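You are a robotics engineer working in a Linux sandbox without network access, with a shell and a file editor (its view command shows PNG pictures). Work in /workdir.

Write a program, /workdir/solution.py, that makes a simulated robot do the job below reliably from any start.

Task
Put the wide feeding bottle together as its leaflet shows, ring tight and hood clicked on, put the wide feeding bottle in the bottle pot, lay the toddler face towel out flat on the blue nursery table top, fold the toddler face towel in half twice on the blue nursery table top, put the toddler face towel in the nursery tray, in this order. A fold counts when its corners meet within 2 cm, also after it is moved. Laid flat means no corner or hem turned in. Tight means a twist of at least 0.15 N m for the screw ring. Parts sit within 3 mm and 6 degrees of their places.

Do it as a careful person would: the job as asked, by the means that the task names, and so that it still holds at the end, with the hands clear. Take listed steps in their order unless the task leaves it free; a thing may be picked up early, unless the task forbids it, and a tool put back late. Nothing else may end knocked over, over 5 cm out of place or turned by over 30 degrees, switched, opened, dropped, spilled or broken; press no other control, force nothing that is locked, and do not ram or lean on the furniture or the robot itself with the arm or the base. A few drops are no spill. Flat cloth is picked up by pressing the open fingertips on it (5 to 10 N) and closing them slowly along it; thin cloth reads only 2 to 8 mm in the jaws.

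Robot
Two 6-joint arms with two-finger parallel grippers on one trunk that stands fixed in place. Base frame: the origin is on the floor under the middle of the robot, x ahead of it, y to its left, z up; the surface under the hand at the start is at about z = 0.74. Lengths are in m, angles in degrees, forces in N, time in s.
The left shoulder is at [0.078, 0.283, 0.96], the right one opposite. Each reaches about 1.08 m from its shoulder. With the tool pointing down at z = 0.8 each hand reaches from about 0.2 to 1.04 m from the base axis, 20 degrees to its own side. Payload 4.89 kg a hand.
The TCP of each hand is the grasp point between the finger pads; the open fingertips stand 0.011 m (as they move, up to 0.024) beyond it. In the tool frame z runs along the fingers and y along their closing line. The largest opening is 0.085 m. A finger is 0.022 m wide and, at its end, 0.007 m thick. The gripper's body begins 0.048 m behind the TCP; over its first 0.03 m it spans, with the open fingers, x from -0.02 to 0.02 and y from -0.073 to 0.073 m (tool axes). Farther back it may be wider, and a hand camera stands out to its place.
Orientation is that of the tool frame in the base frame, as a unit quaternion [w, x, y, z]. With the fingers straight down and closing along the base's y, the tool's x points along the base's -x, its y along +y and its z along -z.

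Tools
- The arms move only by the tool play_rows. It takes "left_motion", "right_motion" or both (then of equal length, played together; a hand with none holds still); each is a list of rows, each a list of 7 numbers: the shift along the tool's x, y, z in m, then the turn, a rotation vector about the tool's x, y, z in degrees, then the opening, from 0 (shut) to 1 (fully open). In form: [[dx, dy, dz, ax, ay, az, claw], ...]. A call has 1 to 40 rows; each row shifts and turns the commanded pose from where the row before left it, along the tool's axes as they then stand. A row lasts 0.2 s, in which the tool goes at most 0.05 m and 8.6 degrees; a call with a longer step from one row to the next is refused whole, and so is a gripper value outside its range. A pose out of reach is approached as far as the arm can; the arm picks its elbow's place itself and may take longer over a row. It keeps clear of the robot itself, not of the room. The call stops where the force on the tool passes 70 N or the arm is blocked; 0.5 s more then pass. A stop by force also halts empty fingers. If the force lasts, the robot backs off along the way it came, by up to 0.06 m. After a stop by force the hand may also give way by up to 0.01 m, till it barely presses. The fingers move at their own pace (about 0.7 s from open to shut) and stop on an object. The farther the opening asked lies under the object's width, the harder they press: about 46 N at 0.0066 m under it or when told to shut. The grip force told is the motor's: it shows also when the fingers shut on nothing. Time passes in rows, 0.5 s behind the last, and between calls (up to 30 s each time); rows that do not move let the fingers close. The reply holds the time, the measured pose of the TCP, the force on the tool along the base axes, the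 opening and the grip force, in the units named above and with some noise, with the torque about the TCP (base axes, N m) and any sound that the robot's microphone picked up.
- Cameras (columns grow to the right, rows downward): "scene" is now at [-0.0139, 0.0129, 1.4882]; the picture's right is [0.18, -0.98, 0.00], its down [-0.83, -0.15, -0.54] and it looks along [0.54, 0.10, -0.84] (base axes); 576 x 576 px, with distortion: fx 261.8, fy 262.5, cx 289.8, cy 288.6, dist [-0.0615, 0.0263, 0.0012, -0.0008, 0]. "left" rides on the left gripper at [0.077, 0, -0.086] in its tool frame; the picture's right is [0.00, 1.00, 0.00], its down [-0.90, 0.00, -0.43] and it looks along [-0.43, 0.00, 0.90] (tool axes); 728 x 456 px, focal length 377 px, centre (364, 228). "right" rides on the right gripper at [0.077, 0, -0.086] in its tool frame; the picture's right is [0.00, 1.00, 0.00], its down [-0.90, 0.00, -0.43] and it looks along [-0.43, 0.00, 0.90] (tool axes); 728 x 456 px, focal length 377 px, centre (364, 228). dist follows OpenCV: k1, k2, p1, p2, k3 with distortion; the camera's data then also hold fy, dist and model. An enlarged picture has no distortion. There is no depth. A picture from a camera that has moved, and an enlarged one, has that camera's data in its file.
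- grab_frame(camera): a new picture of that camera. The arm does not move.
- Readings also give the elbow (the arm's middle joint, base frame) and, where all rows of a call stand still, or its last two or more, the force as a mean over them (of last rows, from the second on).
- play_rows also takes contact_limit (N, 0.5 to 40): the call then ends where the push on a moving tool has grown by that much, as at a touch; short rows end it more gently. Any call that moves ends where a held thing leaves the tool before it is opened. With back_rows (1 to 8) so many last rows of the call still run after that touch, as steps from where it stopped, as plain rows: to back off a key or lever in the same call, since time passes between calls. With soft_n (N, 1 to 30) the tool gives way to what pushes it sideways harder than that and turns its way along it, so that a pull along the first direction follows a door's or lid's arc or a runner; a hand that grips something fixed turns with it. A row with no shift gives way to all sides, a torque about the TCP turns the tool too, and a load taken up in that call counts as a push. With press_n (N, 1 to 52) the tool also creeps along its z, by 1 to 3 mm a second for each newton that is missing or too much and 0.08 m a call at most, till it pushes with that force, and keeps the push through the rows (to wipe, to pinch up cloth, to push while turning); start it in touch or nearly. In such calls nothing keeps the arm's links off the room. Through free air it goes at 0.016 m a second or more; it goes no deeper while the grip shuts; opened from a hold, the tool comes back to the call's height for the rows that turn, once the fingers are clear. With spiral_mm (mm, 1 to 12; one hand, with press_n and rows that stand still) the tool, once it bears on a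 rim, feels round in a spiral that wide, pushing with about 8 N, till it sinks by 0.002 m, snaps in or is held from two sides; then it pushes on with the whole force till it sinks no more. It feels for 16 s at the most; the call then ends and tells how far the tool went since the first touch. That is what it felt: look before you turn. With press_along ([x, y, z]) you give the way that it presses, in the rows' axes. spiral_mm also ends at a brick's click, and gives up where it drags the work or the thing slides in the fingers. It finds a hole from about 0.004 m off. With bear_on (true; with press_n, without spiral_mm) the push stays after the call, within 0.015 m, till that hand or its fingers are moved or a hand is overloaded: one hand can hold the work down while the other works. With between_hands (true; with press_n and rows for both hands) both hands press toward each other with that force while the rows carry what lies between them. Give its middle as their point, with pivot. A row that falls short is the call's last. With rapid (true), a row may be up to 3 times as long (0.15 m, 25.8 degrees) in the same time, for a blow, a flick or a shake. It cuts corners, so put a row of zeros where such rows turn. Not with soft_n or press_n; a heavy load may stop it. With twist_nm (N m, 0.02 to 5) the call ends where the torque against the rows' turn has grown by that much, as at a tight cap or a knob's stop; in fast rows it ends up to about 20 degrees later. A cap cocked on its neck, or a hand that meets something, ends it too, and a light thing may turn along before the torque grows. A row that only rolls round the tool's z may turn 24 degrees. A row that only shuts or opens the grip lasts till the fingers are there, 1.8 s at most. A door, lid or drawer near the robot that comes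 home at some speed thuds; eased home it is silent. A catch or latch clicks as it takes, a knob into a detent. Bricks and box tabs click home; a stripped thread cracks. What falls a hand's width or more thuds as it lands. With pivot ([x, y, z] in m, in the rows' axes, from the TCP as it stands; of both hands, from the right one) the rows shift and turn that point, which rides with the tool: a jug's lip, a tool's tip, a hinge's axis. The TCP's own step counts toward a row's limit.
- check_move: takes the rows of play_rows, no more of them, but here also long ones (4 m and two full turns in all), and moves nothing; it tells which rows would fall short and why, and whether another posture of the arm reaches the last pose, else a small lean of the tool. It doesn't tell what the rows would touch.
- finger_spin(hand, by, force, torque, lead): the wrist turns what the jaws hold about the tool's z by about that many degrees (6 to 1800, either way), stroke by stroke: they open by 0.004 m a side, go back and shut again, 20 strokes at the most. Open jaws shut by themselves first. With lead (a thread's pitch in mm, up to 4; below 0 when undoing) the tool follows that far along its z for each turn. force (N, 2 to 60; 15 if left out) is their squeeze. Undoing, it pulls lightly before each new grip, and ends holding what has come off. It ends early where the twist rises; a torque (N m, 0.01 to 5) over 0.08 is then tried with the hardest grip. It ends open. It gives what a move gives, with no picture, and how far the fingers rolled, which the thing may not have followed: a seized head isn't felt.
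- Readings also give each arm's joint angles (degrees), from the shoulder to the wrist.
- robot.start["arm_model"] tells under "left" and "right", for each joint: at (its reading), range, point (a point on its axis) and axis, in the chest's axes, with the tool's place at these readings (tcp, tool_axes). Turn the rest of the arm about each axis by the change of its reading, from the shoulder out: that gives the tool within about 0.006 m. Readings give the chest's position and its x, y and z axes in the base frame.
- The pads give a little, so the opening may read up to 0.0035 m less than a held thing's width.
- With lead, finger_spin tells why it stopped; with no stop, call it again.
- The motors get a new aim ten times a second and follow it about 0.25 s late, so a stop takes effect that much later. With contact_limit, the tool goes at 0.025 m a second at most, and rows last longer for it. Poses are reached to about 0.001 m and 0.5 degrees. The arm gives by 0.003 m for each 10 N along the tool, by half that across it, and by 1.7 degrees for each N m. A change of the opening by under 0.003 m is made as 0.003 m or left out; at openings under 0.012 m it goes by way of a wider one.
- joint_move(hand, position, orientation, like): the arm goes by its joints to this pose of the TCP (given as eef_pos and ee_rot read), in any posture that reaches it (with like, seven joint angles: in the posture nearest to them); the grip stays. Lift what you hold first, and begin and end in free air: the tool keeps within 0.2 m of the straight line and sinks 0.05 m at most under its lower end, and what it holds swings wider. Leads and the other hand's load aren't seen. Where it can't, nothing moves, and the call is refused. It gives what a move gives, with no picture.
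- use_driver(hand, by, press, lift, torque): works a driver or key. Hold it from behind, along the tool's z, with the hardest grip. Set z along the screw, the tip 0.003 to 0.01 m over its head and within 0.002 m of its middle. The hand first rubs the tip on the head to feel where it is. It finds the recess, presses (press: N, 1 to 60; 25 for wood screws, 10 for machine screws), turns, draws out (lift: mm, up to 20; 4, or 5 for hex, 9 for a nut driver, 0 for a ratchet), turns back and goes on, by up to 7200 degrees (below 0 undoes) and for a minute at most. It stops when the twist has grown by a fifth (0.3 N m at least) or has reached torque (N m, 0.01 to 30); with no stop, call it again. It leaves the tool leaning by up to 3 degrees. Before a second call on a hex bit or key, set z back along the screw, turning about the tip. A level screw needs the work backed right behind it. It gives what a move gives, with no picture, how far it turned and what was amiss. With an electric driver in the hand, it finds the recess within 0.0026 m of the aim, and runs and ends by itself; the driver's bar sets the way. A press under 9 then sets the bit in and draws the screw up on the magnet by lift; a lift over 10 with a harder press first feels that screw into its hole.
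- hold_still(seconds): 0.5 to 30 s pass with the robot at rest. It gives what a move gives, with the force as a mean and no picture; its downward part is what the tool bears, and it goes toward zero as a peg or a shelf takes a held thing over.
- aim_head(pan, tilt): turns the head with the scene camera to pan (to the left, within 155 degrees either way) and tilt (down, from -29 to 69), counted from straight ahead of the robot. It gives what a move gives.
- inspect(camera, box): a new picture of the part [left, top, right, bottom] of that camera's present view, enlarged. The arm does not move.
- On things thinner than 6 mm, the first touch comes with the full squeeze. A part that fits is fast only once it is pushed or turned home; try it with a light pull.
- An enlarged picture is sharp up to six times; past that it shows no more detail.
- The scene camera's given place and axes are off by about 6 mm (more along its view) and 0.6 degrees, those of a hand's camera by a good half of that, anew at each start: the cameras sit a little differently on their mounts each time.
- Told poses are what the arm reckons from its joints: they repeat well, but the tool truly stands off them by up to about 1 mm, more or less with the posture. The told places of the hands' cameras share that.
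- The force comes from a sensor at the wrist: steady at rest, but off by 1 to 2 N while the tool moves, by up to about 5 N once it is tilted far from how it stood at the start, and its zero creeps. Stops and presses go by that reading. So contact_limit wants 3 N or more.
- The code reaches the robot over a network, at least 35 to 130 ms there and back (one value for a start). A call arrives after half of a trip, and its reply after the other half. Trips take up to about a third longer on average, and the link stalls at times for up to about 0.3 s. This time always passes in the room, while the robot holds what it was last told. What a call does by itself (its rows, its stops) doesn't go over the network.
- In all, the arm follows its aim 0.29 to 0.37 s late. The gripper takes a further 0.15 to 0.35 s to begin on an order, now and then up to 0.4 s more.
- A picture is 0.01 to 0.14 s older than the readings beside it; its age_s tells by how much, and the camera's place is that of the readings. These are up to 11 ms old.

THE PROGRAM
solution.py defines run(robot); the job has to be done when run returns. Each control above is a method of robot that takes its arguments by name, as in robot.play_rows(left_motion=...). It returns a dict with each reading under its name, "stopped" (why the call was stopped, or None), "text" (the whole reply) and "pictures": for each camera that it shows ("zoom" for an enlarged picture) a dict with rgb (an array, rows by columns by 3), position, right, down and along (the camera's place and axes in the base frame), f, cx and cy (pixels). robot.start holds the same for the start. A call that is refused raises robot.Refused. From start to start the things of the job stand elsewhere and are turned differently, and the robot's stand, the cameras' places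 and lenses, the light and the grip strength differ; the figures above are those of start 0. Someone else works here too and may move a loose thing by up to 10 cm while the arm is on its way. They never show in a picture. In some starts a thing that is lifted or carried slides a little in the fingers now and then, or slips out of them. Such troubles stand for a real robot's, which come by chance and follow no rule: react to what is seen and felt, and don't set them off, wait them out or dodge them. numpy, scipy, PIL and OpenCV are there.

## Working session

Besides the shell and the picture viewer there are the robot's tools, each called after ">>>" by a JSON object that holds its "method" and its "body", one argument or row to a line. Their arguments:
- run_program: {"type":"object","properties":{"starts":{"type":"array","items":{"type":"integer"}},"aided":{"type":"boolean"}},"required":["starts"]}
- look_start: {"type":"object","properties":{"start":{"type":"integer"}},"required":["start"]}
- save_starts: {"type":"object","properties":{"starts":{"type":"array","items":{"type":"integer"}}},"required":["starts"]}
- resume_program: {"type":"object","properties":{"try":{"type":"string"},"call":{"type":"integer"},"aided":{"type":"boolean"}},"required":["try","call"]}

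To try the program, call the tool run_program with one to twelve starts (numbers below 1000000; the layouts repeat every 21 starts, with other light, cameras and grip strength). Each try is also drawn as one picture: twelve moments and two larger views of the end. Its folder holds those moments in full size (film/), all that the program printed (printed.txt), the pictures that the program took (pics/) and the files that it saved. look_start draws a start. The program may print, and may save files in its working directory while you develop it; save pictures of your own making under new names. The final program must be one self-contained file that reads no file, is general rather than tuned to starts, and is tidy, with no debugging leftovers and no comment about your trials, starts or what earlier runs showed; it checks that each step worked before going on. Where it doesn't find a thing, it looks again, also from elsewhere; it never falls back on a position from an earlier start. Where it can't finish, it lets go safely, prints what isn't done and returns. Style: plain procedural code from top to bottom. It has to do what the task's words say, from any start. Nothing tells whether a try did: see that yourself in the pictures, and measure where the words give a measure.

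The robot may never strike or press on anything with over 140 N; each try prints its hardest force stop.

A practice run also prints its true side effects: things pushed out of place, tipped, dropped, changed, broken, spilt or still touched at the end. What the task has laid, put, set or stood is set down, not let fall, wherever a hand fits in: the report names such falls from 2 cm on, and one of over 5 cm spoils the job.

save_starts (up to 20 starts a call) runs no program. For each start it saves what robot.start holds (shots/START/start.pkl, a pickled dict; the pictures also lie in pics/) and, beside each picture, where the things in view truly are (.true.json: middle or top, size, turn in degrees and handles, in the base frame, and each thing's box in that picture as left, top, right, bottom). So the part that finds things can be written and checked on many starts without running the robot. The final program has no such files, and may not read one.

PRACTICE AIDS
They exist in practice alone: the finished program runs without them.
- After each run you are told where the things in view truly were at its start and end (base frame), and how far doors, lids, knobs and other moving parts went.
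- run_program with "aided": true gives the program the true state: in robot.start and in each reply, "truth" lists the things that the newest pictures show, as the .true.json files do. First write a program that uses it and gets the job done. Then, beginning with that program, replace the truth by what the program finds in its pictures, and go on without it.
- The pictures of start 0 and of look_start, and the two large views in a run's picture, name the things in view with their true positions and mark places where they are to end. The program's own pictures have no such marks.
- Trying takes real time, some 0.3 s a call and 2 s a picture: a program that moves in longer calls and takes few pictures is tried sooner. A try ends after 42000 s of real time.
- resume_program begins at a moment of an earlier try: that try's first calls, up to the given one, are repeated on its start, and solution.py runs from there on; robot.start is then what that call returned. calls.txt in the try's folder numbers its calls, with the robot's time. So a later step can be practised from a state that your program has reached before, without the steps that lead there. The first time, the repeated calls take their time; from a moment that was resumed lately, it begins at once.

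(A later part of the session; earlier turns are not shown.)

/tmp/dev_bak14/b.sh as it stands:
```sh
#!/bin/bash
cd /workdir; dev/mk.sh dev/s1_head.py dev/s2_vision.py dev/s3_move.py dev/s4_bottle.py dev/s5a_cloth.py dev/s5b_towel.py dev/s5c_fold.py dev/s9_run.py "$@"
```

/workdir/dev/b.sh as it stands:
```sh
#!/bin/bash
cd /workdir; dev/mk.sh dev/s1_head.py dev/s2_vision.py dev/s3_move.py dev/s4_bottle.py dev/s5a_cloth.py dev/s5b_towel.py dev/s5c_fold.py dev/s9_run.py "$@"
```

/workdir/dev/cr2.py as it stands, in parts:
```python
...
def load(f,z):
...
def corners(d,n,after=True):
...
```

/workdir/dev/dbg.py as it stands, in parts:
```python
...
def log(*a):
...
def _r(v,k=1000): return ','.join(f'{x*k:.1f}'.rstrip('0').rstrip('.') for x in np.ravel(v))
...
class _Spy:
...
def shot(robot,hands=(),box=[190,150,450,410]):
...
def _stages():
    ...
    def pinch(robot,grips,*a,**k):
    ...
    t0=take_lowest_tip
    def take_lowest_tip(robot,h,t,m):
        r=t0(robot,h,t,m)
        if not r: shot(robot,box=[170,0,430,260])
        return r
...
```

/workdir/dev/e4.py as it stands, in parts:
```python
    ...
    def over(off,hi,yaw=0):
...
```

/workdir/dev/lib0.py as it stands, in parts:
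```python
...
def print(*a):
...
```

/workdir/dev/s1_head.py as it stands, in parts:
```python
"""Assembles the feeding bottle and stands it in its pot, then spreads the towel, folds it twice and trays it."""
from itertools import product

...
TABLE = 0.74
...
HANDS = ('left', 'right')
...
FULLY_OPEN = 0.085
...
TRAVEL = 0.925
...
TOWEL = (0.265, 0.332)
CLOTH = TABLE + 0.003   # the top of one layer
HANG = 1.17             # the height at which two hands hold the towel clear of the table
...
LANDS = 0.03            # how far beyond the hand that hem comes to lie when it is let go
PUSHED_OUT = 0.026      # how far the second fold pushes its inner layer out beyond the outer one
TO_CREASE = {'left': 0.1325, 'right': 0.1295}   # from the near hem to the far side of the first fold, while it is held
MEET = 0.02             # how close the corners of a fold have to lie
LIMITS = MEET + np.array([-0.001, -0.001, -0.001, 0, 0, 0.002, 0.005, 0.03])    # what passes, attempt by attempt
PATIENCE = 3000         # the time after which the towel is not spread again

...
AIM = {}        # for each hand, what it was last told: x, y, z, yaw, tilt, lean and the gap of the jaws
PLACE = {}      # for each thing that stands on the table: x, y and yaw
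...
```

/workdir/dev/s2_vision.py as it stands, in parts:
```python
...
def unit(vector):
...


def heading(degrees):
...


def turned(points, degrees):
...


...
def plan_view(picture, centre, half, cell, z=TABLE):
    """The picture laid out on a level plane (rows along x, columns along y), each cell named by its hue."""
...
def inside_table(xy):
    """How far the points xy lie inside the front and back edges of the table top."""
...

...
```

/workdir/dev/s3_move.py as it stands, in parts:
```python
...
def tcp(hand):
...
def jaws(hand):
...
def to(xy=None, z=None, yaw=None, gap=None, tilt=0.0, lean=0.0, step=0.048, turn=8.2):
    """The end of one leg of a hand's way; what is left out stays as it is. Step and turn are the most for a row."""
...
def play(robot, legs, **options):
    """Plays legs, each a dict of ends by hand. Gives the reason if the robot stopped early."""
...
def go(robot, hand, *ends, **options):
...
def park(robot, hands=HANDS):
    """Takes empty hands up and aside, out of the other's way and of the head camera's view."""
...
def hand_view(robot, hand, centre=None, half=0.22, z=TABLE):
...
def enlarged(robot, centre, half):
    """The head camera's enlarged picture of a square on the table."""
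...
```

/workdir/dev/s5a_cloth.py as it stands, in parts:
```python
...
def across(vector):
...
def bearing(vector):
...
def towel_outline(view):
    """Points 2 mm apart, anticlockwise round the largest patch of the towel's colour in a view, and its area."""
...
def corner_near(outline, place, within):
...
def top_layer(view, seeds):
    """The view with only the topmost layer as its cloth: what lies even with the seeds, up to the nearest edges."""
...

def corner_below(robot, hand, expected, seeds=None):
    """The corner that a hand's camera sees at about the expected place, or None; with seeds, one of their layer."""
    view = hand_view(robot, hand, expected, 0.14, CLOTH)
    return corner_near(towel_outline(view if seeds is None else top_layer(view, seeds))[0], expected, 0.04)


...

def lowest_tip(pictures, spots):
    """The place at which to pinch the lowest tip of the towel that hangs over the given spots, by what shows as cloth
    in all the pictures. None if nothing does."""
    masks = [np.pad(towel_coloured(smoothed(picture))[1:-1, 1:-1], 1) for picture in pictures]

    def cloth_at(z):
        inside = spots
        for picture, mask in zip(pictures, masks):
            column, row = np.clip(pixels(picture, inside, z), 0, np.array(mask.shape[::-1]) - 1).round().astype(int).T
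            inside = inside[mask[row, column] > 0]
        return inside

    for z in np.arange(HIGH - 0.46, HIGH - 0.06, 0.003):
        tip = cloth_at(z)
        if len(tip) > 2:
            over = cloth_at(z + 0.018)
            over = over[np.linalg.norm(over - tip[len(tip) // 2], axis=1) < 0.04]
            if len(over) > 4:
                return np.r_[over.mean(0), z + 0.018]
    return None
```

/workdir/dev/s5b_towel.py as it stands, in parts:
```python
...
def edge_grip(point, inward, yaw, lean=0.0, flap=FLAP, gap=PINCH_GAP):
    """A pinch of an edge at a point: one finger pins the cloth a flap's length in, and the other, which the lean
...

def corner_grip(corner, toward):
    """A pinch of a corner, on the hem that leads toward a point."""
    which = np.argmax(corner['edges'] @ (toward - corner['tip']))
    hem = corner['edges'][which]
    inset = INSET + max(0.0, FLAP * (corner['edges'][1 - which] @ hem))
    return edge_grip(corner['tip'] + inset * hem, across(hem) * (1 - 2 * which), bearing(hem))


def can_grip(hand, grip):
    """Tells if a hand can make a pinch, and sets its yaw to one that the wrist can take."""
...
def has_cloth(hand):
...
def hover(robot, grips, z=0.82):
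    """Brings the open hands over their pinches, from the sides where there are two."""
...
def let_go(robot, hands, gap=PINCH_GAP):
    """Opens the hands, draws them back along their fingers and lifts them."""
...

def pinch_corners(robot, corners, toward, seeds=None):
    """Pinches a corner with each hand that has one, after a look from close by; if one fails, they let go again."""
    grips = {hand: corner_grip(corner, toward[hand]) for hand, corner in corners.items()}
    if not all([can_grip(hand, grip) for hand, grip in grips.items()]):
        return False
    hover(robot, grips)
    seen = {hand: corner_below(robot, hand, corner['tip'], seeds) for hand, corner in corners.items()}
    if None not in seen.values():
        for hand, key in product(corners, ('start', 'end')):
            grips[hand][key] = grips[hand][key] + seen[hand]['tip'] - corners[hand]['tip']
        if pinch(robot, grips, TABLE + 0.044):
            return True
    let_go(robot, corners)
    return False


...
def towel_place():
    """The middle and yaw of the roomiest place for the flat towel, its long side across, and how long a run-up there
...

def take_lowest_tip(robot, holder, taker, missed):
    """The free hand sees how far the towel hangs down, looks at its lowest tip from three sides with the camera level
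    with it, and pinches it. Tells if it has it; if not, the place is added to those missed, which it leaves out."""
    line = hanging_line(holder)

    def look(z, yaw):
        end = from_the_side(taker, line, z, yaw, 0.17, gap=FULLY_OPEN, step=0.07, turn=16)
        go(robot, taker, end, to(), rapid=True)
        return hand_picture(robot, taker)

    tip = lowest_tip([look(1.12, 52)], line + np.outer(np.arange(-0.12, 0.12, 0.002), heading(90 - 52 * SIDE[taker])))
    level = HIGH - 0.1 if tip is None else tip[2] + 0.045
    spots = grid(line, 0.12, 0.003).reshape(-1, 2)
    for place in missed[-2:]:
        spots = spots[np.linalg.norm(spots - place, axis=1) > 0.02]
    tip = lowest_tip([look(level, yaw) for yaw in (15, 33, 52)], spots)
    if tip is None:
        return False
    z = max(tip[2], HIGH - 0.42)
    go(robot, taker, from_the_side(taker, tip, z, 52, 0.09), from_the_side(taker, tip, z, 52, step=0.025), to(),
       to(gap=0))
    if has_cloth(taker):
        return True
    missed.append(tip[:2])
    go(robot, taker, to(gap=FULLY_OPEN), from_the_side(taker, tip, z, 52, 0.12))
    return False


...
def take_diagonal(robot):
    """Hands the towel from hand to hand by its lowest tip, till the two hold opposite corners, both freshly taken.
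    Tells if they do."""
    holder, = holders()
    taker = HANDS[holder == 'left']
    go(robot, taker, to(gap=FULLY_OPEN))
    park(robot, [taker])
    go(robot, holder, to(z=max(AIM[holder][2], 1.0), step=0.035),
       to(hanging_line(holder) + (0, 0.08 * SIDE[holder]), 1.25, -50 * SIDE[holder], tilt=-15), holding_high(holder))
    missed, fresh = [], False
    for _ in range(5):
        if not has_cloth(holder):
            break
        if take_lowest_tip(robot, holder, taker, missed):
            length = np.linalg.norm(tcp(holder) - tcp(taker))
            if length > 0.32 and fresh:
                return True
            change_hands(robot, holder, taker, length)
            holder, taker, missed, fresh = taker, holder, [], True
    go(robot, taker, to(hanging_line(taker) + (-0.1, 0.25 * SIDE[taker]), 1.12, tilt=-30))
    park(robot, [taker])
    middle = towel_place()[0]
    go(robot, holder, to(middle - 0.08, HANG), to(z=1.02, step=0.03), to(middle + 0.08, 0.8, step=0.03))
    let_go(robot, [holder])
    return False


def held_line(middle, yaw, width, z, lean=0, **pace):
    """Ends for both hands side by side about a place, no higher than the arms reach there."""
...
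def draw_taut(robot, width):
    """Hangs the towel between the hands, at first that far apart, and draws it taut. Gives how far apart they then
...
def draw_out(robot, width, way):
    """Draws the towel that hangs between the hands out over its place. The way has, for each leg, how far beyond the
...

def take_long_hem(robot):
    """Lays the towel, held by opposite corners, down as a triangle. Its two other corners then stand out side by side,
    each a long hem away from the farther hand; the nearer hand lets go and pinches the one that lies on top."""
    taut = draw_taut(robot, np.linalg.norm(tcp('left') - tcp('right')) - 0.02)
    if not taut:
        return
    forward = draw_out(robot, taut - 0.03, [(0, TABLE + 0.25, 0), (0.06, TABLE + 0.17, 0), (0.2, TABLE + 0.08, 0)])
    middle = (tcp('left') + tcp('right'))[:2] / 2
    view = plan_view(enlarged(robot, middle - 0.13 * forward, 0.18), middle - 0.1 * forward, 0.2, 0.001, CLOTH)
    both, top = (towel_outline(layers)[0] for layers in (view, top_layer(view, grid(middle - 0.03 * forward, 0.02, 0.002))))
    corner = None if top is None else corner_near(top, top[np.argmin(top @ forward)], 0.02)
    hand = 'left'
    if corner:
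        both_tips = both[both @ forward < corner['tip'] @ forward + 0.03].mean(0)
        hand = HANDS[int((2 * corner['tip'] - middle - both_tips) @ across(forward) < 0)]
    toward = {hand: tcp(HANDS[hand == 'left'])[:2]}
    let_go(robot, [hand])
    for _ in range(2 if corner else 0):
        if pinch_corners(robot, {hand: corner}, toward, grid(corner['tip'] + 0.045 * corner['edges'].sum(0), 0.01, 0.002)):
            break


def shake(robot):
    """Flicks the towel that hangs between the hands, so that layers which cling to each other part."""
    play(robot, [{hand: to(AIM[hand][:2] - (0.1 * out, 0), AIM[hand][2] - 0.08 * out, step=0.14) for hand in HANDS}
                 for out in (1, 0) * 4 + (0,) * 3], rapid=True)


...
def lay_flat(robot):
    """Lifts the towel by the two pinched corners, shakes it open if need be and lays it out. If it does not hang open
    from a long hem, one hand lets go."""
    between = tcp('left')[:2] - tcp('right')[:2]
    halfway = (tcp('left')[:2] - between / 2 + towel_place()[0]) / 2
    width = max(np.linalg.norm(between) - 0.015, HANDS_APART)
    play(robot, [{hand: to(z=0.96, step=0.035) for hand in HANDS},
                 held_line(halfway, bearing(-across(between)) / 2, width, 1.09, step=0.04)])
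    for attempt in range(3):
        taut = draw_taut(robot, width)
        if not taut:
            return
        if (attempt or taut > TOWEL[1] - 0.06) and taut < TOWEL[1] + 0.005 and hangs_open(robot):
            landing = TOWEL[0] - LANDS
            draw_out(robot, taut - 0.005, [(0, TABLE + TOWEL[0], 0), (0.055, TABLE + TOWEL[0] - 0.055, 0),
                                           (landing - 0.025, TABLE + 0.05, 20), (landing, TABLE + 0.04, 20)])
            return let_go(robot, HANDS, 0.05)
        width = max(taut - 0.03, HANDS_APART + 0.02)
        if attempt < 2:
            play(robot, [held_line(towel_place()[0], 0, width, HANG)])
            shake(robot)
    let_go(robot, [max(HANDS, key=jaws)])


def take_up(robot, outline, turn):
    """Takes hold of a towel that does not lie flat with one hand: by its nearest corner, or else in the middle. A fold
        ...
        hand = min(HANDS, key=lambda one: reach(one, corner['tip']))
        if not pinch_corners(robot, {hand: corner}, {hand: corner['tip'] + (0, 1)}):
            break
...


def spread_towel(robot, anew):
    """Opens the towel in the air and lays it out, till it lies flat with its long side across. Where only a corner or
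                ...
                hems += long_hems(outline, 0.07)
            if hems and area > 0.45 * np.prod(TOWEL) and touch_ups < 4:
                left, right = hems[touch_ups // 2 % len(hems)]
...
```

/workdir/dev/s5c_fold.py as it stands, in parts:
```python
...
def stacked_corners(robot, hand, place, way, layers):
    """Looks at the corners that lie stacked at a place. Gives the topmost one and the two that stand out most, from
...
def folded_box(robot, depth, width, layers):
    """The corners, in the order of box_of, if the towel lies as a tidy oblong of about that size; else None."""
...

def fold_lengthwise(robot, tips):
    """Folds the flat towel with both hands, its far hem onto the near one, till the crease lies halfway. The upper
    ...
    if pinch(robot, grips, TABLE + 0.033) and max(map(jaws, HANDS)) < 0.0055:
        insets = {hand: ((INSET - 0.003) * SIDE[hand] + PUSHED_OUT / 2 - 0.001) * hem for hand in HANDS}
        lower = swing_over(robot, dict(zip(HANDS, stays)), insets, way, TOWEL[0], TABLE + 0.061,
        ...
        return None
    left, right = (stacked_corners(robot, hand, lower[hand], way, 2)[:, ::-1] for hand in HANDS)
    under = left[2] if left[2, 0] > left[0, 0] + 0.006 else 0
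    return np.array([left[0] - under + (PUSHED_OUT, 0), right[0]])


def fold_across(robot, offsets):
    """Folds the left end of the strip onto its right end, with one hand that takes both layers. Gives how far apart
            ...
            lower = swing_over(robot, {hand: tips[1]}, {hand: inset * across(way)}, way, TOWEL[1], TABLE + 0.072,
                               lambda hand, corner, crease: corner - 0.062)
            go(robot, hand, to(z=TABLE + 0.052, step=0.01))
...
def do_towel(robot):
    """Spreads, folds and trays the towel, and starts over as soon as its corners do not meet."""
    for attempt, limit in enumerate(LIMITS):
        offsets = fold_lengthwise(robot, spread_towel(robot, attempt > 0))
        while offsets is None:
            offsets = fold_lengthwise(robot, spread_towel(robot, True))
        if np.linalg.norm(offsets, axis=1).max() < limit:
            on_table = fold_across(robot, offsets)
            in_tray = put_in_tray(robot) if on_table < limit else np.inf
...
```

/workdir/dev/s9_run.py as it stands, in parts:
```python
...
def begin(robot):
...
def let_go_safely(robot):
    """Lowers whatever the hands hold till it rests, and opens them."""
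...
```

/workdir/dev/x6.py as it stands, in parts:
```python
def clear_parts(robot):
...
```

```bash
cd /workdir && python3 - <<'EOF'
import re
def sub(f,a,b):
    s=open(f).read(); assert s.count(a)==1,(f,a,s.count(a)); open(f,'w').write(s.replace(a,b))
# apex
f='dev/s5b_towel.py'
s=open(f).read()
i=s.index('def take_long_hem'); j=s.index('def shake')
s=s[:i]+'''def take_long_hem(robot):
    """Lays the towel, held by opposite corners, down as a triangle. Its two other corners then lie side by side, each a
    long hem away from the farther hand; the hand on the side of the one that stands out more lets go and pinches it."""
    taut = draw_taut(robot, np.linalg.norm(tcp('left') - tcp('right')) - 0.02)
    if not taut:
        return
    forward = draw_out(robot, taut - 0.03, [(0, TABLE + 0.25, 0), (0.06, TABLE + 0.17, 0), (0.2, TABLE + 0.08, 0)])
    middle = (tcp('left') + tcp('right'))[:2] / 2
    picture = enlarged(robot, middle - 0.13 * forward, 0.18)
    outline = towel_outline(plan_view(picture, middle - 0.1 * forward, 0.2, 0.001, CLOTH))[0]
    corner = None if outline is None else corner_near(outline, outline[np.argmin(outline @ forward)], 0.02)
    hand, other = HANDS[::-1] if corner and (corner['tip'] - middle) @ across(forward) < 0 else HANDS
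    let_go(robot, [hand])
    for _ in range(2 if corner else 0):
        if pinch_corners(robot, {hand: corner}, {hand: tcp(other)[:2]}):
            break


'''+s[j:]
open(f,'w').write(s)
sub(f,"def pinch_corners(robot, corners, toward, seeds=None):","def pinch_corners(robot, corners, toward):")
sub(f,"corner_below(robot, hand, corner['tip'], seeds)","corner_below(robot, hand, corner['tip'])")
sub(f,"    for attempt in range(3):\n        taut = draw_taut(robot, width)","    for attempt in range(2):\n        taut = draw_taut(robot, width)")
sub(f,"        if attempt < 2:\n            play(robot, [held_line(towel_place()[0], 0, width, HANG)])","        if not attempt:\n            play(robot, [held_line(towel_place()[0], 0, width, HANG)])")
sub(f,"if hems and area > 0.45 * np.prod(TOWEL) and touch_ups < 4:","if hems and area > 0.57 * np.prod(TOWEL) and touch_ups < 4:")
f='dev/s5a_cloth.py'
sub(f,'''def corner_below(robot, hand, expected, seeds=None):
    """The corner that a hand's camera sees at about the expected place, or None; with seeds, one of their layer."""
    view = hand_view(robot, hand, expected, 0.14, CLOTH)
    return corner_near(towel_outline(view if seeds is None else top_layer(view, seeds))[0], expected, 0.04)
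''','''def corner_below(robot, hand, expected):
    """The corner that a hand's camera sees at about the expected place, or None."""
    return corner_near(towel_outline(hand_view(robot, hand, expected, 0.14, CLOTH))[0], expected, 0.04)
''')
f='dev/s1_head.py'
sub(f,"PUSHED_OUT = 0.026 ","PUSHED_OUT = 0.024 ")
sub(f,"{'left': 0.1325, 'right': 0.1295}","{'left': 0.134, 'right': 0.131} ")
sub(f,"PATIENCE = 3000 ","PATIENCE = 2200 ")
f='dev/s5c_fold.py'
sub(f,"PUSHED_OUT / 2 - 0.001) * hem","PUSHED_OUT / 2 + 0.003) * hem")
sub(f,"lambda hand, corner, crease: corner - 0.062)","lambda hand, corner, crease: corner - 0.059)")
sub(f,'''    left, right = (stacked_corners(robot, hand, lower[hand], way, 2)[:, ::-1] for hand in HANDS)
''','''    for stroked in (False, True):
        left, right = (stacked_corners(robot, hand, lower[hand], way, 2)[:, ::-1] for hand in HANDS)
        if stroked or min(left[0, 1], right[0, 1]) > -0.028:
            break
        stroke_out(robot, lower, way)
''')
sub(f,'''def fold_lengthwise(''','''def stroke_out(robot, corners, way):
    """Strokes a hem that has rolled back out toward the corners under it, with a hand close to each."""
    ends = {hand: corner + 0.035 * heading(AIM[hand][3]) for hand, corner in corners.items()}
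    play(robot, [{hand: to(end - back * way, z, gap=0.015, step=step) for hand, end in ends.items()}
                 for back, z, step in ((0.105, 0.83, 0.04), (0.105, TABLE + 0.046, 0.015), (0.01, TABLE + 0.046, 0.015),
                                       (0.0, 0.82, 0.015), (0.02, TRAVEL, 0.04))])
    play(robot, [{hand: to(gap=0.075) for hand in ends}])


def fold_lengthwise(''')
EOF
grep -n "area 0.0[45]" runs/038*/log.txt runs/037*/log.txt| cut -c1-200 | head -30
```

```text
runs/038_start66/log.txt:593:    look_at_towel area 0.0464 (537,56|102) (653,-30|101) (697,-42|151) (744,-34|113) (790,207|85) (614,204|137) (520,180|94)
runs/038_start67/log.txt:413:    look_at_towel area 0.0459 (576,-142|84) (602,190|80) (468,202|94) (441,-132|124)
runs/038_start69/log.txt:355:    look_at_towel area 0.0457 (366,-51|90) (496,-65|89) (532,272|78) (402,281|91)
runs/038_start69/log.txt:564:    look_at_towel area 0.0447 (360,-66|94) (492,-84|92) (526,252|80) (398,263|89)
runs/038_start69/log.txt:584:    look_at_towel area 0.0443 (353,-60|94) (485,-86|90) (540,243|78) (418,266|90)
runs/038_start69/log.txt:604:    look_at_towel area 0.0438 (363,-63|95) (496,-86|91) (551,236|77) (429,263|92)
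runs/038_start69/log.txt:798:    look_at_towel area 0.0442 (341,-46|87) (467,-83|92) (571,235|69) (444,269|89)
runs/038_start70/log.txt:424:    look_at_towel area 0.0464 (502,-204|96) (631,-215|87) (669,124|81) (534,138|87)
runs/038_start72/log.txt:363:    look_at_towel area 0.0455 (379,-32|121) (499,-44|92) (552,295|78) (427,310|97)
runs/038_start72/log.txt:721:    look_at_towel area 0.0457 (409,-12|96) (538,-10|87) (549,332|79) (418,328|94)
runs/038_start74/log.txt:387:    look_at_towel area 0.0454 (377,-179|93) (434,-196|138) (507,-190|90) (523,148|88) (392,156|87)
runs/038_start74/log.txt:406:    look_at_towel area 0.0446 (392,-180|96) (439,-196|141) (520,-187|87) (522,149|88) (393,151|96)
runs/038_start74/log.txt:634:    look_at_towel area 0.0452 (352,-182|101) (477,-202|89) (551,128|79) (421,153|91)
runs/038_start81/log.txt:474:    look_at_towel area 0.0455 (491,-128|106) (615,-130|88) (630,202|79) (498,211|92)
runs/038_start81/log.txt:665:    look_at_towel area 0.0450 (440,-143|98) (570,-154|89) (611,175|86) (485,192|89)
runs/038_start81/log.txt:846:    look_at_towel area 0.0458 (473,-143|92) (616,-136|88) (612,194|88) (481,196|90)
```

```bash
cd /workdir && python3 - <<'EOF'
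def sub(f,a,b):
    s=open(f).read(); assert s.count(a)==1,(f,a,s.count(a)); open(f,'w').write(s.replace(a,b))
f='dev/s5a_cloth.py'
sub(f,'''def lowest_tip(pictures, spots):
    """The place at which to pinch the lowest tip of the towel that hangs over the given spots, by what shows as cloth
    in all the pictures. None if nothing does."""''','''def lowest_tip(pictures, spots, bite=0.018):
    """The place, a bite higher, at which to pinch the lowest tip of the towel that hangs over the given spots, by what
    shows as cloth in all the pictures. None if nothing does."""''')
sub(f,"over = cloth_at(z + 0.018)","over = cloth_at(z + bite)")
sub(f,"np.r_[over.mean(0), z + 0.018]","np.r_[over.mean(0), z + bite]")
sub(f,"def corner_grip(corner, toward):","def corner_grip(corner, toward, lean):")
sub(f,"across(hem) * (1 - 2 * which), bearing(hem))","across(hem) * (1 - 2 * which), bearing(hem), lean)")
f='dev/s5b_towel.py'
sub(f,"def pinch_corners(robot, corners, toward):","def pinch_corners(robot, corners, toward, lean=0.0):")
sub(f,"corner_grip(corner, toward[hand])","corner_grip(corner, toward[hand], lean)")
sub(f,"{hand: corner['tip'] + (0, 1)}):","{hand: corner['tip'] + (0, 1)}, -3):")
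sub(f,"def take_lowest_tip(robot, holder, taker, missed):","def take_lowest_tip(robot, holder, taker, missed, bite):")
sub(f,"for yaw in (15, 33, 52)], spots)","for yaw in (15, 33, 52)], spots, bite)")
sub(f,'''    for _ in range(5):
        if not has_cloth(holder):
            break
        if take_lowest_tip(robot, holder, taker, missed):''','''    for bite in (0.018, 0.018, 0.009, 0.009, 0.009, 0.018):
        if not has_cloth(holder):
            break
        if take_lowest_tip(robot, holder, taker, missed, bite):''')
f='dev/s5c_fold.py'
sub(f,'''    for attempt, limit in enumerate(LIMITS):
        offsets = fold_lengthwise(robot, spread_towel(robot, attempt > 0))
        while offsets is None:
            offsets = fold_lengthwise(robot, spread_towel(robot, True))
        if np.linalg.norm(offsets, axis=1).max() < limit:
''','''    for limit in LIMITS:
        for anew in cycle((False, False, True)):
            offsets = fold_lengthwise(robot, spread_towel(robot, anew))
            if offsets is not None:
                break
        if np.linalg.norm(offsets, axis=1).max() < limit + 0.003:
''')
sub('dev/s1_head.py',"from itertools import product","from itertools import cycle, product")
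sub('dev/dbg.py',"def take_lowest_tip(robot,h,t,m):\n        r=t0(robot,h,t,m)","def take_lowest_tip(robot,h,t,m,b):\n        r=t0(robot,h,t,m,b)")
EOF
grep -n "lowest_tip\|top_layer" dev/*.py | cut -c1-150 | head -30; sed -n '/^def fetch/,/^def stand_bottle_clear/p;/^def centre_bottle/,/^$/p' dev/s4_bottle.py; sed -n 120,135p dev/s4_bottle.py
```

```text
dev/dbg.py:58:_trace('lowest_tip',lambda r,*a: 'none' if r is None else f"({_r(r.round(3))})")
dev/dbg.py:80:    global take_lowest_tip
dev/dbg.py:81:    t0=take_lowest_tip
dev/dbg.py:82:    def take_lowest_tip(robot,h,t,m):
dev/mock.py:41:        elif w<0.004 and (s.P[h][2]<0.83 or s.cloth.get(h) or 'take_lowest_tip' in S):
dev/mock.py:115:        if 'take_lowest_tip' in S:
dev/s5a_cloth.py:58:def top_layer(view, seeds):
dev/s5a_cloth.py:99:def lowest_tip(pictures, spots, bite=0.018):
dev/s5b_towel.py:182:def take_lowest_tip(robot, holder, taker, missed):
dev/s5b_towel.py:192:    tip = lowest_tip([look(1.12, 52)], line + np.outer(np.arange(-0.12, 0.12, 0.002), heading(90 - 52 * SIDE[taker])))
dev/s5b_towel.py:197:    tip = lowest_tip([look(level, yaw) for yaw in (15, 33, 52)], spots)
dev/s5b_towel.py:235:        if take_lowest_tip(robot, holder, taker, missed):
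dev/s5c_fold.py:53:                  for seen in (top_layer(view, place + grid((-0.048, -0.048), 0.012, 0.002) @ axes), view))
def fetch(robot, name):
    """Takes a part centred in the right hand, first moving it to where that can be done. Gives its place."""
    for _ in range(4):
        hand, place = close_on(robot, name, True)
        if place is not None:
            return place
        set_down(robot, hand)
    raise GiveUp(f'there is no room to centre the {name}')


def centre_bottle(robot):
def centre_bottle(robot):
    """Finds the bottle's axis by the fingers, which also lines up what lies on its neck."""
    """Finds the bottle's axis by the fingers, which also lines up what lies on its neck."""
    PLACE['bottle'] = np.r_[fetch(robot, 'bottle'), 0]
    PLACE['bottle'] = np.r_[fetch(robot, 'bottle'), 0]
    SCENE['axis'], SCENE['yaw'] = PLACE['bottle'][:2].copy(), AIM['right'][3]
    SCENE['axis'], SCENE['yaw'] = PLACE['bottle'][:2].copy(), AIM['right'][3]
    release(robot, 'right', PARTS['bottle']['wide'])
    release(robot, 'right', PARTS['bottle']['wide'])



def stand_bottle_clear(robot):
            before, across = tcp(hand)[:2], heading(first + 90)
            go(robot, hand, to(gap=part['wide']), to(yaw=second, turn=23), to(), to(gap=0))
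            place = tcp(hand)[:2] + across * ((before - tcp(hand)[:2]) @ across)
        else:
            go(robot, hand, to(gap=0))
        HELD[hand] = (name, tcp(hand)[2] - TABLE)
        if holds(hand):
            del PLACE[name]
            return hand, place
        release(robot, hand, part['wide'])
    raise GiveUp(f'the {name} could not be gripped')


def fetch(robot, name):
    """Takes a part centred in the right hand, first moving it to where that can be done. Gives its place."""
    for _ in range(4):Traceback (most recent call last):
  File "<stdin>", line 11, in <module>
  File "<stdin>", line 2, in sub
AssertionError: ('dev/s5a_cloth.py', 'def corner_grip(corner, toward):', 0)
```

```bash
cd /workdir && python3 dev/tr.py runs/038_start* runs/028_start* | cut -c1-230; python3 - <<'EOF'
import sys; sys.path.insert(0,'dev')
import json,glob
for s in range(21):
    t=json.load(open(glob.glob(f'shots/{s}/pics/*scene.true.json')[0])) if glob.glob(f'shots/{s}/pics/*scene.true.json') else None
    if t is None: print(s,glob.glob(f'shots/{s}/*')); break
    L=t if isinstance(t,list) else t.get('things',t)
    for q in L:
        if 'tray' in q['name']: print(s,q.get('centre'),q.get('yaw'),q.get('size'),end=' | ')
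EOF
```

```text
038_start67  table ( 11, -9) ( 17, -4) (  2, -1) 17 tray ( -2,  1) (  1,  1) (-19, 11) 22 change (-13, 10) (-16,  5) (-21, 12) jaws 12.7 lean -28 turn -0 [747 753 763 765]
038_start70  table (  8,  8) ( 11,  4) ( -4,  2) 14 tray ( -1,  9) ( -1, -2) (-14,  3) 14 change ( -9,  1) (-12, -6) (-10,  0) jaws 13.2 lean -28 turn 3 [749 754 761 769]
038_start72  table ( 10, -7) ( 10,  3) ( -3, -1) 15 tray (  9,-13) (  0,  0) (-16,  4) 30 change ( -1, -5) (-10, -3) (-13,  4) jaws 13.9 lean -28 turn 24 [747 753 757 775]
038_start74  table (  6, -5) (  7, -2) (-10,  1) 17 tray (  7, -7) ( -2, -0) (-17,  9) 29 change (  1, -1) ( -9,  2) ( -7,  8) jaws 14.0 lean -28 turn 15 [747 754 758 767]
028_start14  table ( 10, -6) (  9,  5) ( -1,  2) 14 tray (  4, -3) (  5, -1) (-11,  8) 19 change ( -6,  4) ( -4, -5) (-11,  6) jaws 13.7 lean -28 turn 6 [747 752 760 765]
028_start15  table ( 12, -8) ( 14, -2) (  7, -3) 15 tray (-19,  3) (-15, -1) (-22, -2) 22 change (-31, 10) (-29,  1) (-29,  1) jaws 13.2 lean -28 turn -6 [748 754 759 766]
028_start17  table ( 10, -1) ( 20, -6) (  5, -2) 21 tray ( -2,  2) (  8,-10) ( -8,  1) 20 change (-12,  3) (-11, -5) (-12,  3) jaws 15.2 lean -28 turn -15 [747 755 759 767]
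0 None -98.0 [0.204, 0.214] | 0 [0.592, -0.212, 0.757] -98.0 [0.21, 0.22, 0.035] | 1 None -79.0 [0.204, 0.214] | 1 [0.69, -0.267, 0.757] -79.0 [0.21, 0.22, 0.035] | 2 None -96.0 [0.204, 0.214] | 2 [0.712, -0.334, 0.757] -96.0 [0.21, 0.22, 0.035] | 3 None -87.0 [0.204, 0.214] | 3 [0.56, -0.245, 0.757] -87.0 [0.21, 0.22, 0.035] | 4 None -91.0 [0.204, 0.214] | 4 [0.689, -0.291, 0.757] -91.0 [0.21, 0.22, 0.035] | 5 None -89.0 [0.204, 0.214] | 5 [0.642, -0.265, 0.757] -89.0 [0.21, 0.22, 0.035] | 6 None -88.0 [0.204, 0.214] | 6 [0.583, -0.267, 0.757] -88.0 [0.21, 0.22, 0.035] | 7 None -95.0 [0.204, 0.214] | 7 [0.77, -0.372, 0.757] -95.0 [0.21, 0.22, 0.035] | 8 None -77.0 [0.204, 0.214] | 8 [0.545, -0.301, 0.757] -77.0 [0.21, 0.22, 0.035] | 9 None -74.0 [0.204, 0.214] | 9 [0.538, -0.214, 0.757] -74.0 [0.21, 0.22, 0.035] | 10 None -85.0 [0.204, 0.214] | 10 [0.647, -0.371, 0.757] -85.0 [0.21, 0.22, 0.035] | 11 None -88.0 [0.204, 0.214] | 11 [0.487, -0.363, 0.757] -88.0 [0.21, 0.22, 0.035] | 12 None -68.0 [0.204, 0.214] | 12 [0.635, -0.308, 0.757] -68.0 [0.21, 0.22, 0.035] | 13 None -79.0 [0.204, 0.214] | 13 [0.595, -0.189, 0.757] -79.0 [0.21, 0.22, 0.035] | 14 None -87.0 [0.204, 0.214] | 14 [0.657, -0.246, 0.757] -87.0 [0.21, 0.22, 0.035] | 15 None -88.0 [0.204, 0.214] | 15 [0.635, -0.233, 0.757] -88.0 [0.21, 0.22, 0.035] | 16 None -119.0 [0.204, 0.214] | 16 [0.645, -0.37, 0.757] -119.0 [0.21, 0.22, 0.035] | 17 None -93.0 [0.204, 0.214] | 17 [0.607, -0.371, 0.757] -93.0 [0.21, 0.22, 0.035] | 18 None -91.0 [0.204, 0.214] | 18 [0.826, -0.255, 0.757] -91.0 [0.21, 0.22, 0.035] | 19 None -107.0 [0.204, 0.214] | 19 [0.662, -0.163, 0.757] -107.0 [0.21, 0.22, 0.035] | 20 None -100.0 [0.204, 0.214] | 20 [0.643, -0.376, 0.757] -100.0 [0.21, 0.22, 0.035] | 
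```

```bash
cd /workdir && python3 - <<'EOF'
def sub(f,a,b):
    s=open(f).read(); assert s.count(a)==1,(f,a,s.count(a)); open(f,'w').write(s.replace(a,b))
f='dev/s5b_towel.py'
sub(f,"def corner_grip(corner, toward):","def corner_grip(corner, toward, lean):")
sub(f,"across(hem) * (1 - 2 * which), bearing(hem))","across(hem) * (1 - 2 * which), bearing(hem), lean)")
sub(f,"def pinch_corners(robot, corners, toward):","def pinch_corners(robot, corners, toward, lean=0.0):")
sub(f,"corner_grip(corner, toward[hand])","corner_grip(corner, toward[hand], lean)")
sub(f,"{hand: corner['tip'] + (0, 1)}):","{hand: corner['tip'] + (0, 1)}, -3):")
sub(f,"def take_lowest_tip(robot, holder, taker, missed):","def take_lowest_tip(robot, holder, taker, missed, bite):")
sub(f,"for yaw in (15, 33, 52)], spots)","for yaw in (15, 33, 52)], spots, bite)")
sub(f,'''    for _ in range(5):
        if not has_cloth(holder):
            break
        if take_lowest_tip(robot, holder, taker, missed):''','''    for bite in (0.018, 0.018, 0.009, 0.009, 0.009, 0.018):
        if not has_cloth(holder):
            break
        if take_lowest_tip(robot, holder, taker, missed, bite):''')
f='dev/s5c_fold.py'
sub(f,'''    for attempt, limit in enumerate(LIMITS):
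        offsets = fold_lengthwise(robot, spread_towel(robot, attempt > 0))
        while offsets is None:
            offsets = fold_lengthwise(robot, spread_towel(robot, True))
        if np.linalg.norm(offsets, axis=1).max() < limit:
''','''    for limit in LIMITS:
        for anew in cycle((False, False, True)):
            offsets = fold_lengthwise(robot, spread_towel(robot, anew))
            if offsets is not None:
                break
        if np.linalg.norm(offsets, axis=1).max() < limit + 0.003:
''')
sub('dev/s1_head.py',"from itertools import product","from itertools import cycle, product")
sub('dev/dbg.py',"def take_lowest_tip(robot,h,t,m):\n        r=t0(robot,h,t,m)","def take_lowest_tip(robot,h,t,m,b):\n        r=t0(robot,h,t,m,b)")
EOF
grep -c . dev/mock.py; sed -n 1,140p dev/mock.py | cut -c1-200
```

```text
136
"""crude stand-in for the robot (kinematics, flat-colour pictures, toy grips), to catch crashes and bad rows before a real try"""
import sys,pickle,json,copy,os,importlib.util,numpy as np,cv2
from scipy.spatial.transform import Rotation as Rot
sys.path.insert(0,'/workdir/dev'); import kin,data
class Refused(Exception): pass
N=dict(bottle='wide feeding bottle',sleeve='grip sleeve',vent='air vent',teat='amber teat',ring='screw ring',hood='teat hood',pot='bottle pot')
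READS=dict(bottle=.036,sleeve=.027,vent=.0352,teat=.017,ring=.049,hood=.049); SEAT=dict(sleeve=.011,vent=.0925,teat=.11,ring=.1,hood=.107)
def col(m,h): a,b=m.HUES[h]; k=1.3 if h in('white','beige','yellow') else 1; return (105*np.exp(a)*k*0.8,128*k*0.8,140*np.exp(b)*k*0.8)
class Mock:
    Refused=Refused
    def __init__(s,sid,m):
        s.m=m; s.prof=copy.deepcopy(m.ROUND); s.start=pickle.load(open(f'/workdir/shots/{sid}/start.pkl','rb')); s.t=0; s.n=0; s.sid=sid
        s.T=data.all_truth(sid); s.th={k:np.r_[s.T[v]['centre'][:2],0.] for k,v in N.items()}; s.on=[]; s.held={}; s.tw=0
        s.front=s.T['blue nursery table top']['top']
        s.leaf=s.T.get('bottle leaflet') or dict(centre=[s.front[0]+0.2,s.front[1]],yaw=-90)
        s.P={h:np.array(s.start[h+'_eef_pos']) for h in('left','right')}
        s.R={h:Rot.from_quat(np.roll(s.start[h+'_ee_rot'],-1)).as_matrix() for h in s.P}; s.o={h:0.085 for h in s.P}
        s.q={h:np.array(s.start[h+'_joint angles']) for h in s.P}
        c=np.array(s.T['toddler face towel']['centre'][:2]); s.towel=c+np.array([[-.07,-.07],[.07,-.07],[.07,.07],[-.07,.07]])
    def rep(s,**k):
        d={a:b for a,b in s.start.items() if a!='pictures'}; d['pictures']={}; d['time']=s.t; d['text']='time: 0'; s.n+=1
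        for h in s.P:
            d[h+'_eef_pos']=s.P[h].tolist(); d[h+'_ee_rot']=np.roll(Rot.from_matrix(s.R[h]).as_quat(),1).tolist(); d[h+'_opening']=s.o[h]; d[h+'_joint angles']=s.q[h].tolist()
        d.update(k); return d
    def grip(s,h,w):
        if h in s.held:
            k,_=s.held[h]
            if w<=s.o[h]+0.002: return
            del s.held[h]
            if k in SEAT and k not in s.on:
                if np.linalg.norm(s.th[k][:2]-s.th['bottle'][:2])<0.005: s.on.append(k)
                else: s.th[k][2]=0
        s.o[h]=w
        for k in ['hood','ring','bottle','sleeve','vent','teat']:
            if k in s.on and k in('sleeve','vent','teat'): continue
            p=s.th[k]
            if np.linalg.norm(p[:2]-s.P[h][:2])<0.012 and w<READS[k] and 0<s.P[h][2]-.74-p[2]<s.prof[k][-1][0]+0.02 and s.R[h][2,2]<-0.9:
                s.held[h]=(k,s.P[h][2]-.74-p[2]); s.o[h]=READS[k]; return
        S=s.stack()
        if 'tighten_ring' in S and h=='left' and w<0.05: s.o[h]=0.05
        elif w<0.004 and (s.P[h][2]<0.83 or s.cloth.get(h) or 'take_lowest_tip' in S):
            if not s.cloth.get(h): s.hang=.2 if 'pinch_middle' in S else .385; s.t0=s.t
            s.o[h]=0.009 if 'put_in_tray' in S or 'fold_across' in S else 0.004; s.cloth[h]=True
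        else:
            if s.cloth.get(h) and w>0.03 and s.t>s.last+2:
                s.last=s.t; T=s.towel
                if 'lay_flat' in S: m,y=s.m.towel_place()[:2]; f=s.m.heading(y); u=s.m.heading(y+90); m=m+.1325*f; s.towel=np.array([m+u*.166,m-u*.166,m-u*.166-f*.265,m+u*.166-f*.265])
                if 'fold_lengthwise' in S: s.towel=np.array([(T[0]+T[3])/2,(T[1]+T[2])/2,T[2],T[3]]); s.part=None
                if 'fold_across' in S: s.towel=np.array([(T[0]+T[1])/2,T[1],T[2],(T[2]+T[3])/2]); s.part=None
                if 'lay_folded' in S: s.towel=T-T.mean(0)+s.T['nursery tray']['centre'][:2]
            s.cloth[h]=False
    def stack(s):
        f=sys._getframe(); out=[]
        while f: out.append(f.f_code.co_name); f=f.f_back
        return out
    stage=0; last=0
    cloth={}
    def play_rows(s,left_motion=None,right_motion=None,rapid=False,**k):
        if left_motion and right_motion: assert len(left_motion)==len(right_motion)
        stop=None; text=''; json.dumps([left_motion,right_motion,k]); assert not(rapid and k.get('press_n'))
        for h,m in(('left',left_motion),('right',right_motion)):
            if not m: continue
            assert 1<=len(m)<=40; worst=0; bad=0
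            for r in m:
                r=np.array(r); f=3 if rapid else 1
                assert np.linalg.norm(r[:3])<=0.05*f and 0<=r[6]<=1,r
                assert np.linalg.norm(r[3:6])<=(24 if np.abs(r[[0,1,3,4]]).max()<1e-6 and abs(r[2])<3e-4 and not rapid else 8.6*f),r
                s.P[h]=s.P[h]+s.R[h]@r[:3]; s.R[h]=s.R[h]@Rot.from_rotvec(r[3:6],degrees=True).as_matrix(); s.grip(h,r[6]*0.085)
                s.q[h],e=kin.ik(h,s.q[h],s.P[h],s.R[h]); bad=bad if worst>0.002 else (s.P[h].round(3),s.q[h].round()); worst=max(worst,e)
                if 'contact_limit' in k: s.t+=max(0,np.linalg.norm(r[:3])/0.025-0.2)
                if h in s.held:
                    n,hold=s.held[h]; base=SEAT[n] if n in s.on or n in SEAT and np.linalg.norm(s.P[h][:2]-s.th['bottle'][:2])<0.005 else 0
                    if 'contact_limit' in k and s.P[h][2]<.74+hold+base: s.P[h][2]=.74+hold+base; stop="touch; the commanded pose now lies on the row's line"
                    s.th[n]=np.r_[s.P[h][:2],s.P[h][2]-.74-hold]
                    if k.get('press_n') and n in('ring','hood') and n not in s.on and base: s.on.append(n); text='heard: snap'*(n=='hood')
                    if n in s.on: s.th['bottle']=s.th[n]-[0,0,SEAT[n]]
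                for n in s.on: s.th[n]=s.th['bottle']+[0,0,SEAT[n]]
                d=s.th['bottle'][:2]-s.th['pot'][:2]
                if s.th['bottle'][2]<0.03 and 0.005<np.linalg.norm(d)<0.03: s.th['pot'][:2]+=d*(1-0.005/np.linalg.norm(d))
                if stop: break
            if k.get('press_n'):
                if h not in s.held: s.P[h][2]=0.766; s.grip(h,m[-1][6]*0.085)
                s.P[h][2]-=0.00044*k['press_n']*0
                s.sink={**getattr(s,'sink',{}),h:0.00044*k['press_n']}
            if worst>0.002:
                s.q[h]=kin.walk(h,s.P[h],s.R[h])[0]; sys.stderr.write(f'{s.sid}: call {s.n} {h} out of reach {worst:.3f} {bad}\n')
        if k.get('contact_limit')==3 and left_motion and right_motion:
            m=(s.P['left']+s.P['right'])/2; u=s.P['left']-m; u*=(0.19 if 'take_long_hem' in s.stack() else 0.15)/np.linalg.norm(u); s.P['left']=m+u; s.P['right']=m-u; stop='touch; measured'
        if 'twist_nm' in k:
            s.tw+=1; stop='torque; the commanded pose is now the measured one' if s.tw in(1,3) else None
        s.t+=0.2*len(left_motion or right_motion)+0.7
        r=s.rep(stopped=stop,text=text)
        for h in s.P: r[h+'_contact_force']=[0,0,k.get('press_n',0)]
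        for h,d in getattr(s,'sink',{}).items(): s.P[h][2]-=d
        s.sink={}
        return r
    def draw(s,p,size):
        m=s.m; im=np.zeros((*size,3),np.uint8); im[:]=col(m,'beige'); a=np.linspace(0,6.283,40)
        def fill(pts,h,hull=True):
            u=np.vstack([m.pixels(p,xy,.74+z) for xy,z in pts]); u=np.round(np.clip(u,-2e4,2e4)*8).astype(np.int32); cv2.fillPoly(im,[cv2.convexHull(u) if hull else u],col(m,h),8,3)
        box=np.array([[-1,-1],[1,-1],[1,1],[-1,1]]); fine=np.vstack([np.linspace(box[i],box[(i+1)%4],20) for i in range(4)])
        if 'dist' in p or p['f']>400: fill([(s.front[:2]+fine*[.365,.67],0)],'table',False)
        else: im[:]=col(m,'table')
        y=s.leaf['yaw']+90; foot=s.leaf['centre'][:2]-0.0965*m.heading(y)
        for z0,z1 in((0,.06),(.06,.12)): fill([(foot+m.turned([[z/2,-.21],[z/2,.21]],y),z) for z in(z0,z1)],'white')
        for n,h,k in(('nursery tray','white','tray'),('small towel basket','green','basket')):
            t=s.T[n]; fill([(t['centre'][:2]+m.turned(box*t['size'][:2]/2,t['yaw']),z) for z in(0,t['size'][2])],h)
        S=s.stack(); T=s.towel
        if 'take_long_hem' in S and all(s.cloth.values()):
            L,R=s.P['left'][:2],s.P['right'][:2]; u=m.unit(L-R); f=-m.across(u); c=(L+R)/2
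            T=s.towel=np.array([L,R,c-.047*u-.17*f,c-.13*f,c+.047*u-.17*f])
        if 'fold_gauge' in S:
            if 'fold_across' in S: T=np.array([(T[0]+T[1])/2,T[1],T[2],(T[2]+T[3])/2])
            else: x=(s.P['left'][:2]+s.P['right'][:2]-T[2]-T[3])/2@m.unit(T[0]-T[3]); k=.5+(x-.042)/2/.265; T=np.array([T[3]+k*(T[0]-T[3]),T[2]+k*(T[1]-T[2]),T[2],T[3]])
        if 'take_lowest_tip' in S:
            s.cloth={h:s.cloth.get(h) for h in s.P}; P=s.P[[h for h in s.P if s.cloth[h]][0]]; C=P[:2]+.05*np.c_[np.cos(a),np.sin(a)]
            fill([(P[None,:2],P[2]-.74),(C,P[2]-.74-s.hang+.06),(P[None,:2]+.02,P[2]-.74-s.hang)],'yellow')
        else: fill([(np.vstack([np.linspace(T[i-1],T[i],8) for i in range(len(T))]),0.003)],'yellow',False)
        for n in sorted(s.th,key=lambda n:(s.th[n][2]>0,s.th[n][2]-1e-3*np.linalg.norm(s.th[n][:2]-p['position'][:2]))):
            C=[(s.th[n][:2]+r*np.c_[np.cos(a),np.sin(a)],h+s.th[n][2]) for h,r in s.prof[n]]
            for A,B in zip(C,C[1:]): fill([A,B],dict(bottle='beige',sleeve='green',vent='blue',teat='yellow',ring='pink',hood='white',pot='purple')[n])
        return dict(p,rgb=im)
    def cam(s,c):
        p=dict(s.start['pictures'][c])
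        if c!='scene': R=s.R[c]; p.update(position=s.P[c]+R@[.077,0,-.086],right=R[:,1],down=R@[-.9028,0,-.43],along=R@[-.43,0,.9028])
        return p
    def grab_frame(s,camera): s.t+=.1; p=s.cam(camera); return dict(pictures={camera:s.draw(p,p['rgb'].shape[:2])},truth=[dict(name=v,centre=[*s.th[k][:2],.76],tilt=0,foot_top_z=s.T[v]['foot_top_z']) 
    def inspect(s,camera,box):
        json.dumps(box); p=s.cam(camera); p.pop('dist',0); p.pop('fy',0); k=576/(box[2]-box[0]); assert 0<=box[0]<box[2]<=728 and 0<=box[1]<box[3]<=576,box
        p.update(f=p['f']*k,cx=(p['cx']-box[0])*k,cy=(p['cy']-box[1])*k); return dict(pictures={'zoom':s.draw(p,(576,576))})
    def hold_still(s,seconds): s.t+=seconds+0.5; return s.rep()
if __name__=='__main__':
    for sid in sys.argv[1:]:
        os.system(f'rm -rf /tmp/mock/{sid}'); os.makedirs(f'/tmp/mock/{sid}'); os.chdir(f'/tmp/mock/{sid}')
        sp=importlib.util.spec_from_file_location('sol','/workdir/solution.py'); m=importlib.util.module_from_spec(sp); sp.loader.exec_module(m)
        m.camera_shift=lambda *a:np.zeros(3); h0=m.hangs_open; cnt=[0]; m.hangs_open=lambda r:(h0(r),cnt.append(0),len(cnt)>2)[2]; r=Mock(int(sid),m); m.run(r); print(sid,'done',r.n,'calls',round(r.t)
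```

```bash
cd /workdir && python3 - <<'EOF'
s=open('dev/x6.py').read()
s=s[:s.index('CYCLES=')]+'''CAP=6000
def move_folded(robot,edge,flap,lean,turn,tray=False):
    for attempt in range(2):
        box=folded_box(robot,TOWEL[0]/2,TOWEL[1]/2,4)
        if box is None: log('MOVE no box'); return False
        mids={'left':box[::2].mean(0),'right':box[1::2].mean(0),'near':box[:2].mean(0),'far':box[2:].mean(0)}
        point,other=mids[edge],mids[{'left':'right','right':'left','near':'far'}[edge]]
        inward,length=unit(other-point),np.linalg.norm(other-point)
        yaw=bearing(across(inward)*(-1 if edge=='right' else 1))
        gap=FULLY_OPEN if edge=='left' else flap+0.022
        grip=edge_grip(point,inward,yaw,10+2*attempt,flap,gap)
        if not can_grip('right',grip) or inside_table(point-0.03*inward)<0: log('MOVE no room',edge); return None
        hover(robot,{'right':grip},0.83)
        if pinch(robot,{'right':grip},TABLE+0.04) and jaws('right')>0.0112: break
        log('MOVE thin',edge,jaws('right'))
        let_go(robot,['right'],FULLY_OPEN)
    else: return None
    middle=box.mean(0)
    if tray:
        middle=PLACE['tray'][:2]; turn=(PLACE['tray'][2]-AIM['right'][3]+45)%90-45
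    log('MOVE',edge,flap,lean,round(turn),'tray' if tray else 'table','jaws',round(1000*jaws('right'),1),'inward',_r(inward,1))
    back,hang,floor=turned(-inward,turn),length-flap+0.03,TABLE+0.004*tray
    lean*=np.sign(AIM['right'][5]); yaw=AIM['right'][3]+turn
    end=middle+back*(length/2-flap+0.014)
    start=end-back*(hang+0.011)
    high=TABLE+hang+(0.08 if tray else 0.03)
    go(robot,'right',to(AIM['right'][:2]+inward*hang/2,TABLE+hang,step=0.015),
       to(z=high,step=0.03),to(start,high,yaw,lean=lean,step=0.03),to(),to(),to(z=floor+hang+0.006,step=0.015),
       to(start+0.03*back,floor+hang-0.019,lean=lean,step=0.015),to(end,floor+0.046,lean=lean,step=0.015),to())
    shot(robot,['right'])
    let_go(robot,['right'],0.04 if edge=='left' else 0.06)
    return True
def experiment(robot):
    _stages()
    begin(robot)
    which=int(abs(robot.start['left_eef_pos'][1])*1e4)%2
    clear_parts(robot); log('CLEARED')
    a,b=('right','near')[::1-2*which]
    try:
        for anew in (False,False,True,False):
            offsets=fold_lengthwise(robot,spread_towel(robot,anew))
            if offsets is not None and np.linalg.norm(offsets,axis=1).max()<0.035: break
        fold_across(robot,offsets); log('FOLDED')
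        for move in ((a,.05,15,12),(b,.05,15,-12),('left',.06,17,12),(a,.06,10,-12),(b,.06,20,0,True),('left',.06,17,0,True)):
            r=move_folded(robot,*move)
            if r is False or r and len(move)>4: break
        park(robot); shot(robot)
    except GiveUp as e:
        log('GIVEUP',e); print('GIVEUP',e); let_go_safely(robot)
    park(robot)
'''
open('dev/x9.py','w').write(s)
EOF
sed -i "s/if 'put_in_tray' in S or 'fold_across' in S else 0.004/if 'put_in_tray' in S or 'fold_across' in S else 0.014 if 'move_folded' in S else 0.004/" dev/mock.py
dev/b.sh dev/dbg.py dev/x9.py && timeout 560 python3 dev/mock.py 3 2>&1 | tail -20; grep -n "MOVE\|FOLDED\|GIVEUP\|Trace\|=> \|END" /tmp/mock/3/log.txt | cut -c1-160 | tail -30; python3 - <<'EOF'
import pickle
for s in range(21):
    st=pickle.load(open(f'/workdir/shots/{s}/start.pkl','rb')); print(s,int(abs(st['left_eef_pos'][1])*1e4)%2,end='; ')
EOF
```

```text
3 done 121 calls 297 s []
23:    lower_into_pot => True
26:    way_aside => False
34:    pinch_corners => False
75:    take_diagonal => True
92:    pinch_corners => True
99:    hangs_open => False
107:    hangs_open => False
116:    can_fold => True
158:    fold_lengthwise => 27,1,3,0
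192:    fold_across => 31
193:FOLDED
207:MOVE near 0.05 15 12 table jaws 14.0 inward 1,0
218:MOVE no room right
231:MOVE left 0.06 17 12 table jaws 14.0 inward 0,-1
249:MOVE near 0.06 10 -12 table jaws 14.0 inward 1,0
260:MOVE no room right
273:MOVE left 0.06 17 2 tray jaws 14.0 inward 0,-1
281:END wall 7
0 0; 1 0; 2 0; 3 1; 4 1; 5 0; 6 0; 7 1; 8 0; 9 1; 10 1; 11 0; 12 0; 13 0; 14 0; 15 1; 16 0; 17 1; 18 0; 19 1; 20 1; 
```

```bash
cd /workdir && sed -i "s/^    middle=box.mean(0)$/    middle=towel_place()[0]/" dev/x9.py && dev/b.sh dev/dbg.py dev/x9.py && timeout 560 python3 dev/mock.py 9 2>&1 | tail -5
```

```text
9 done 132 calls 331 s []
```

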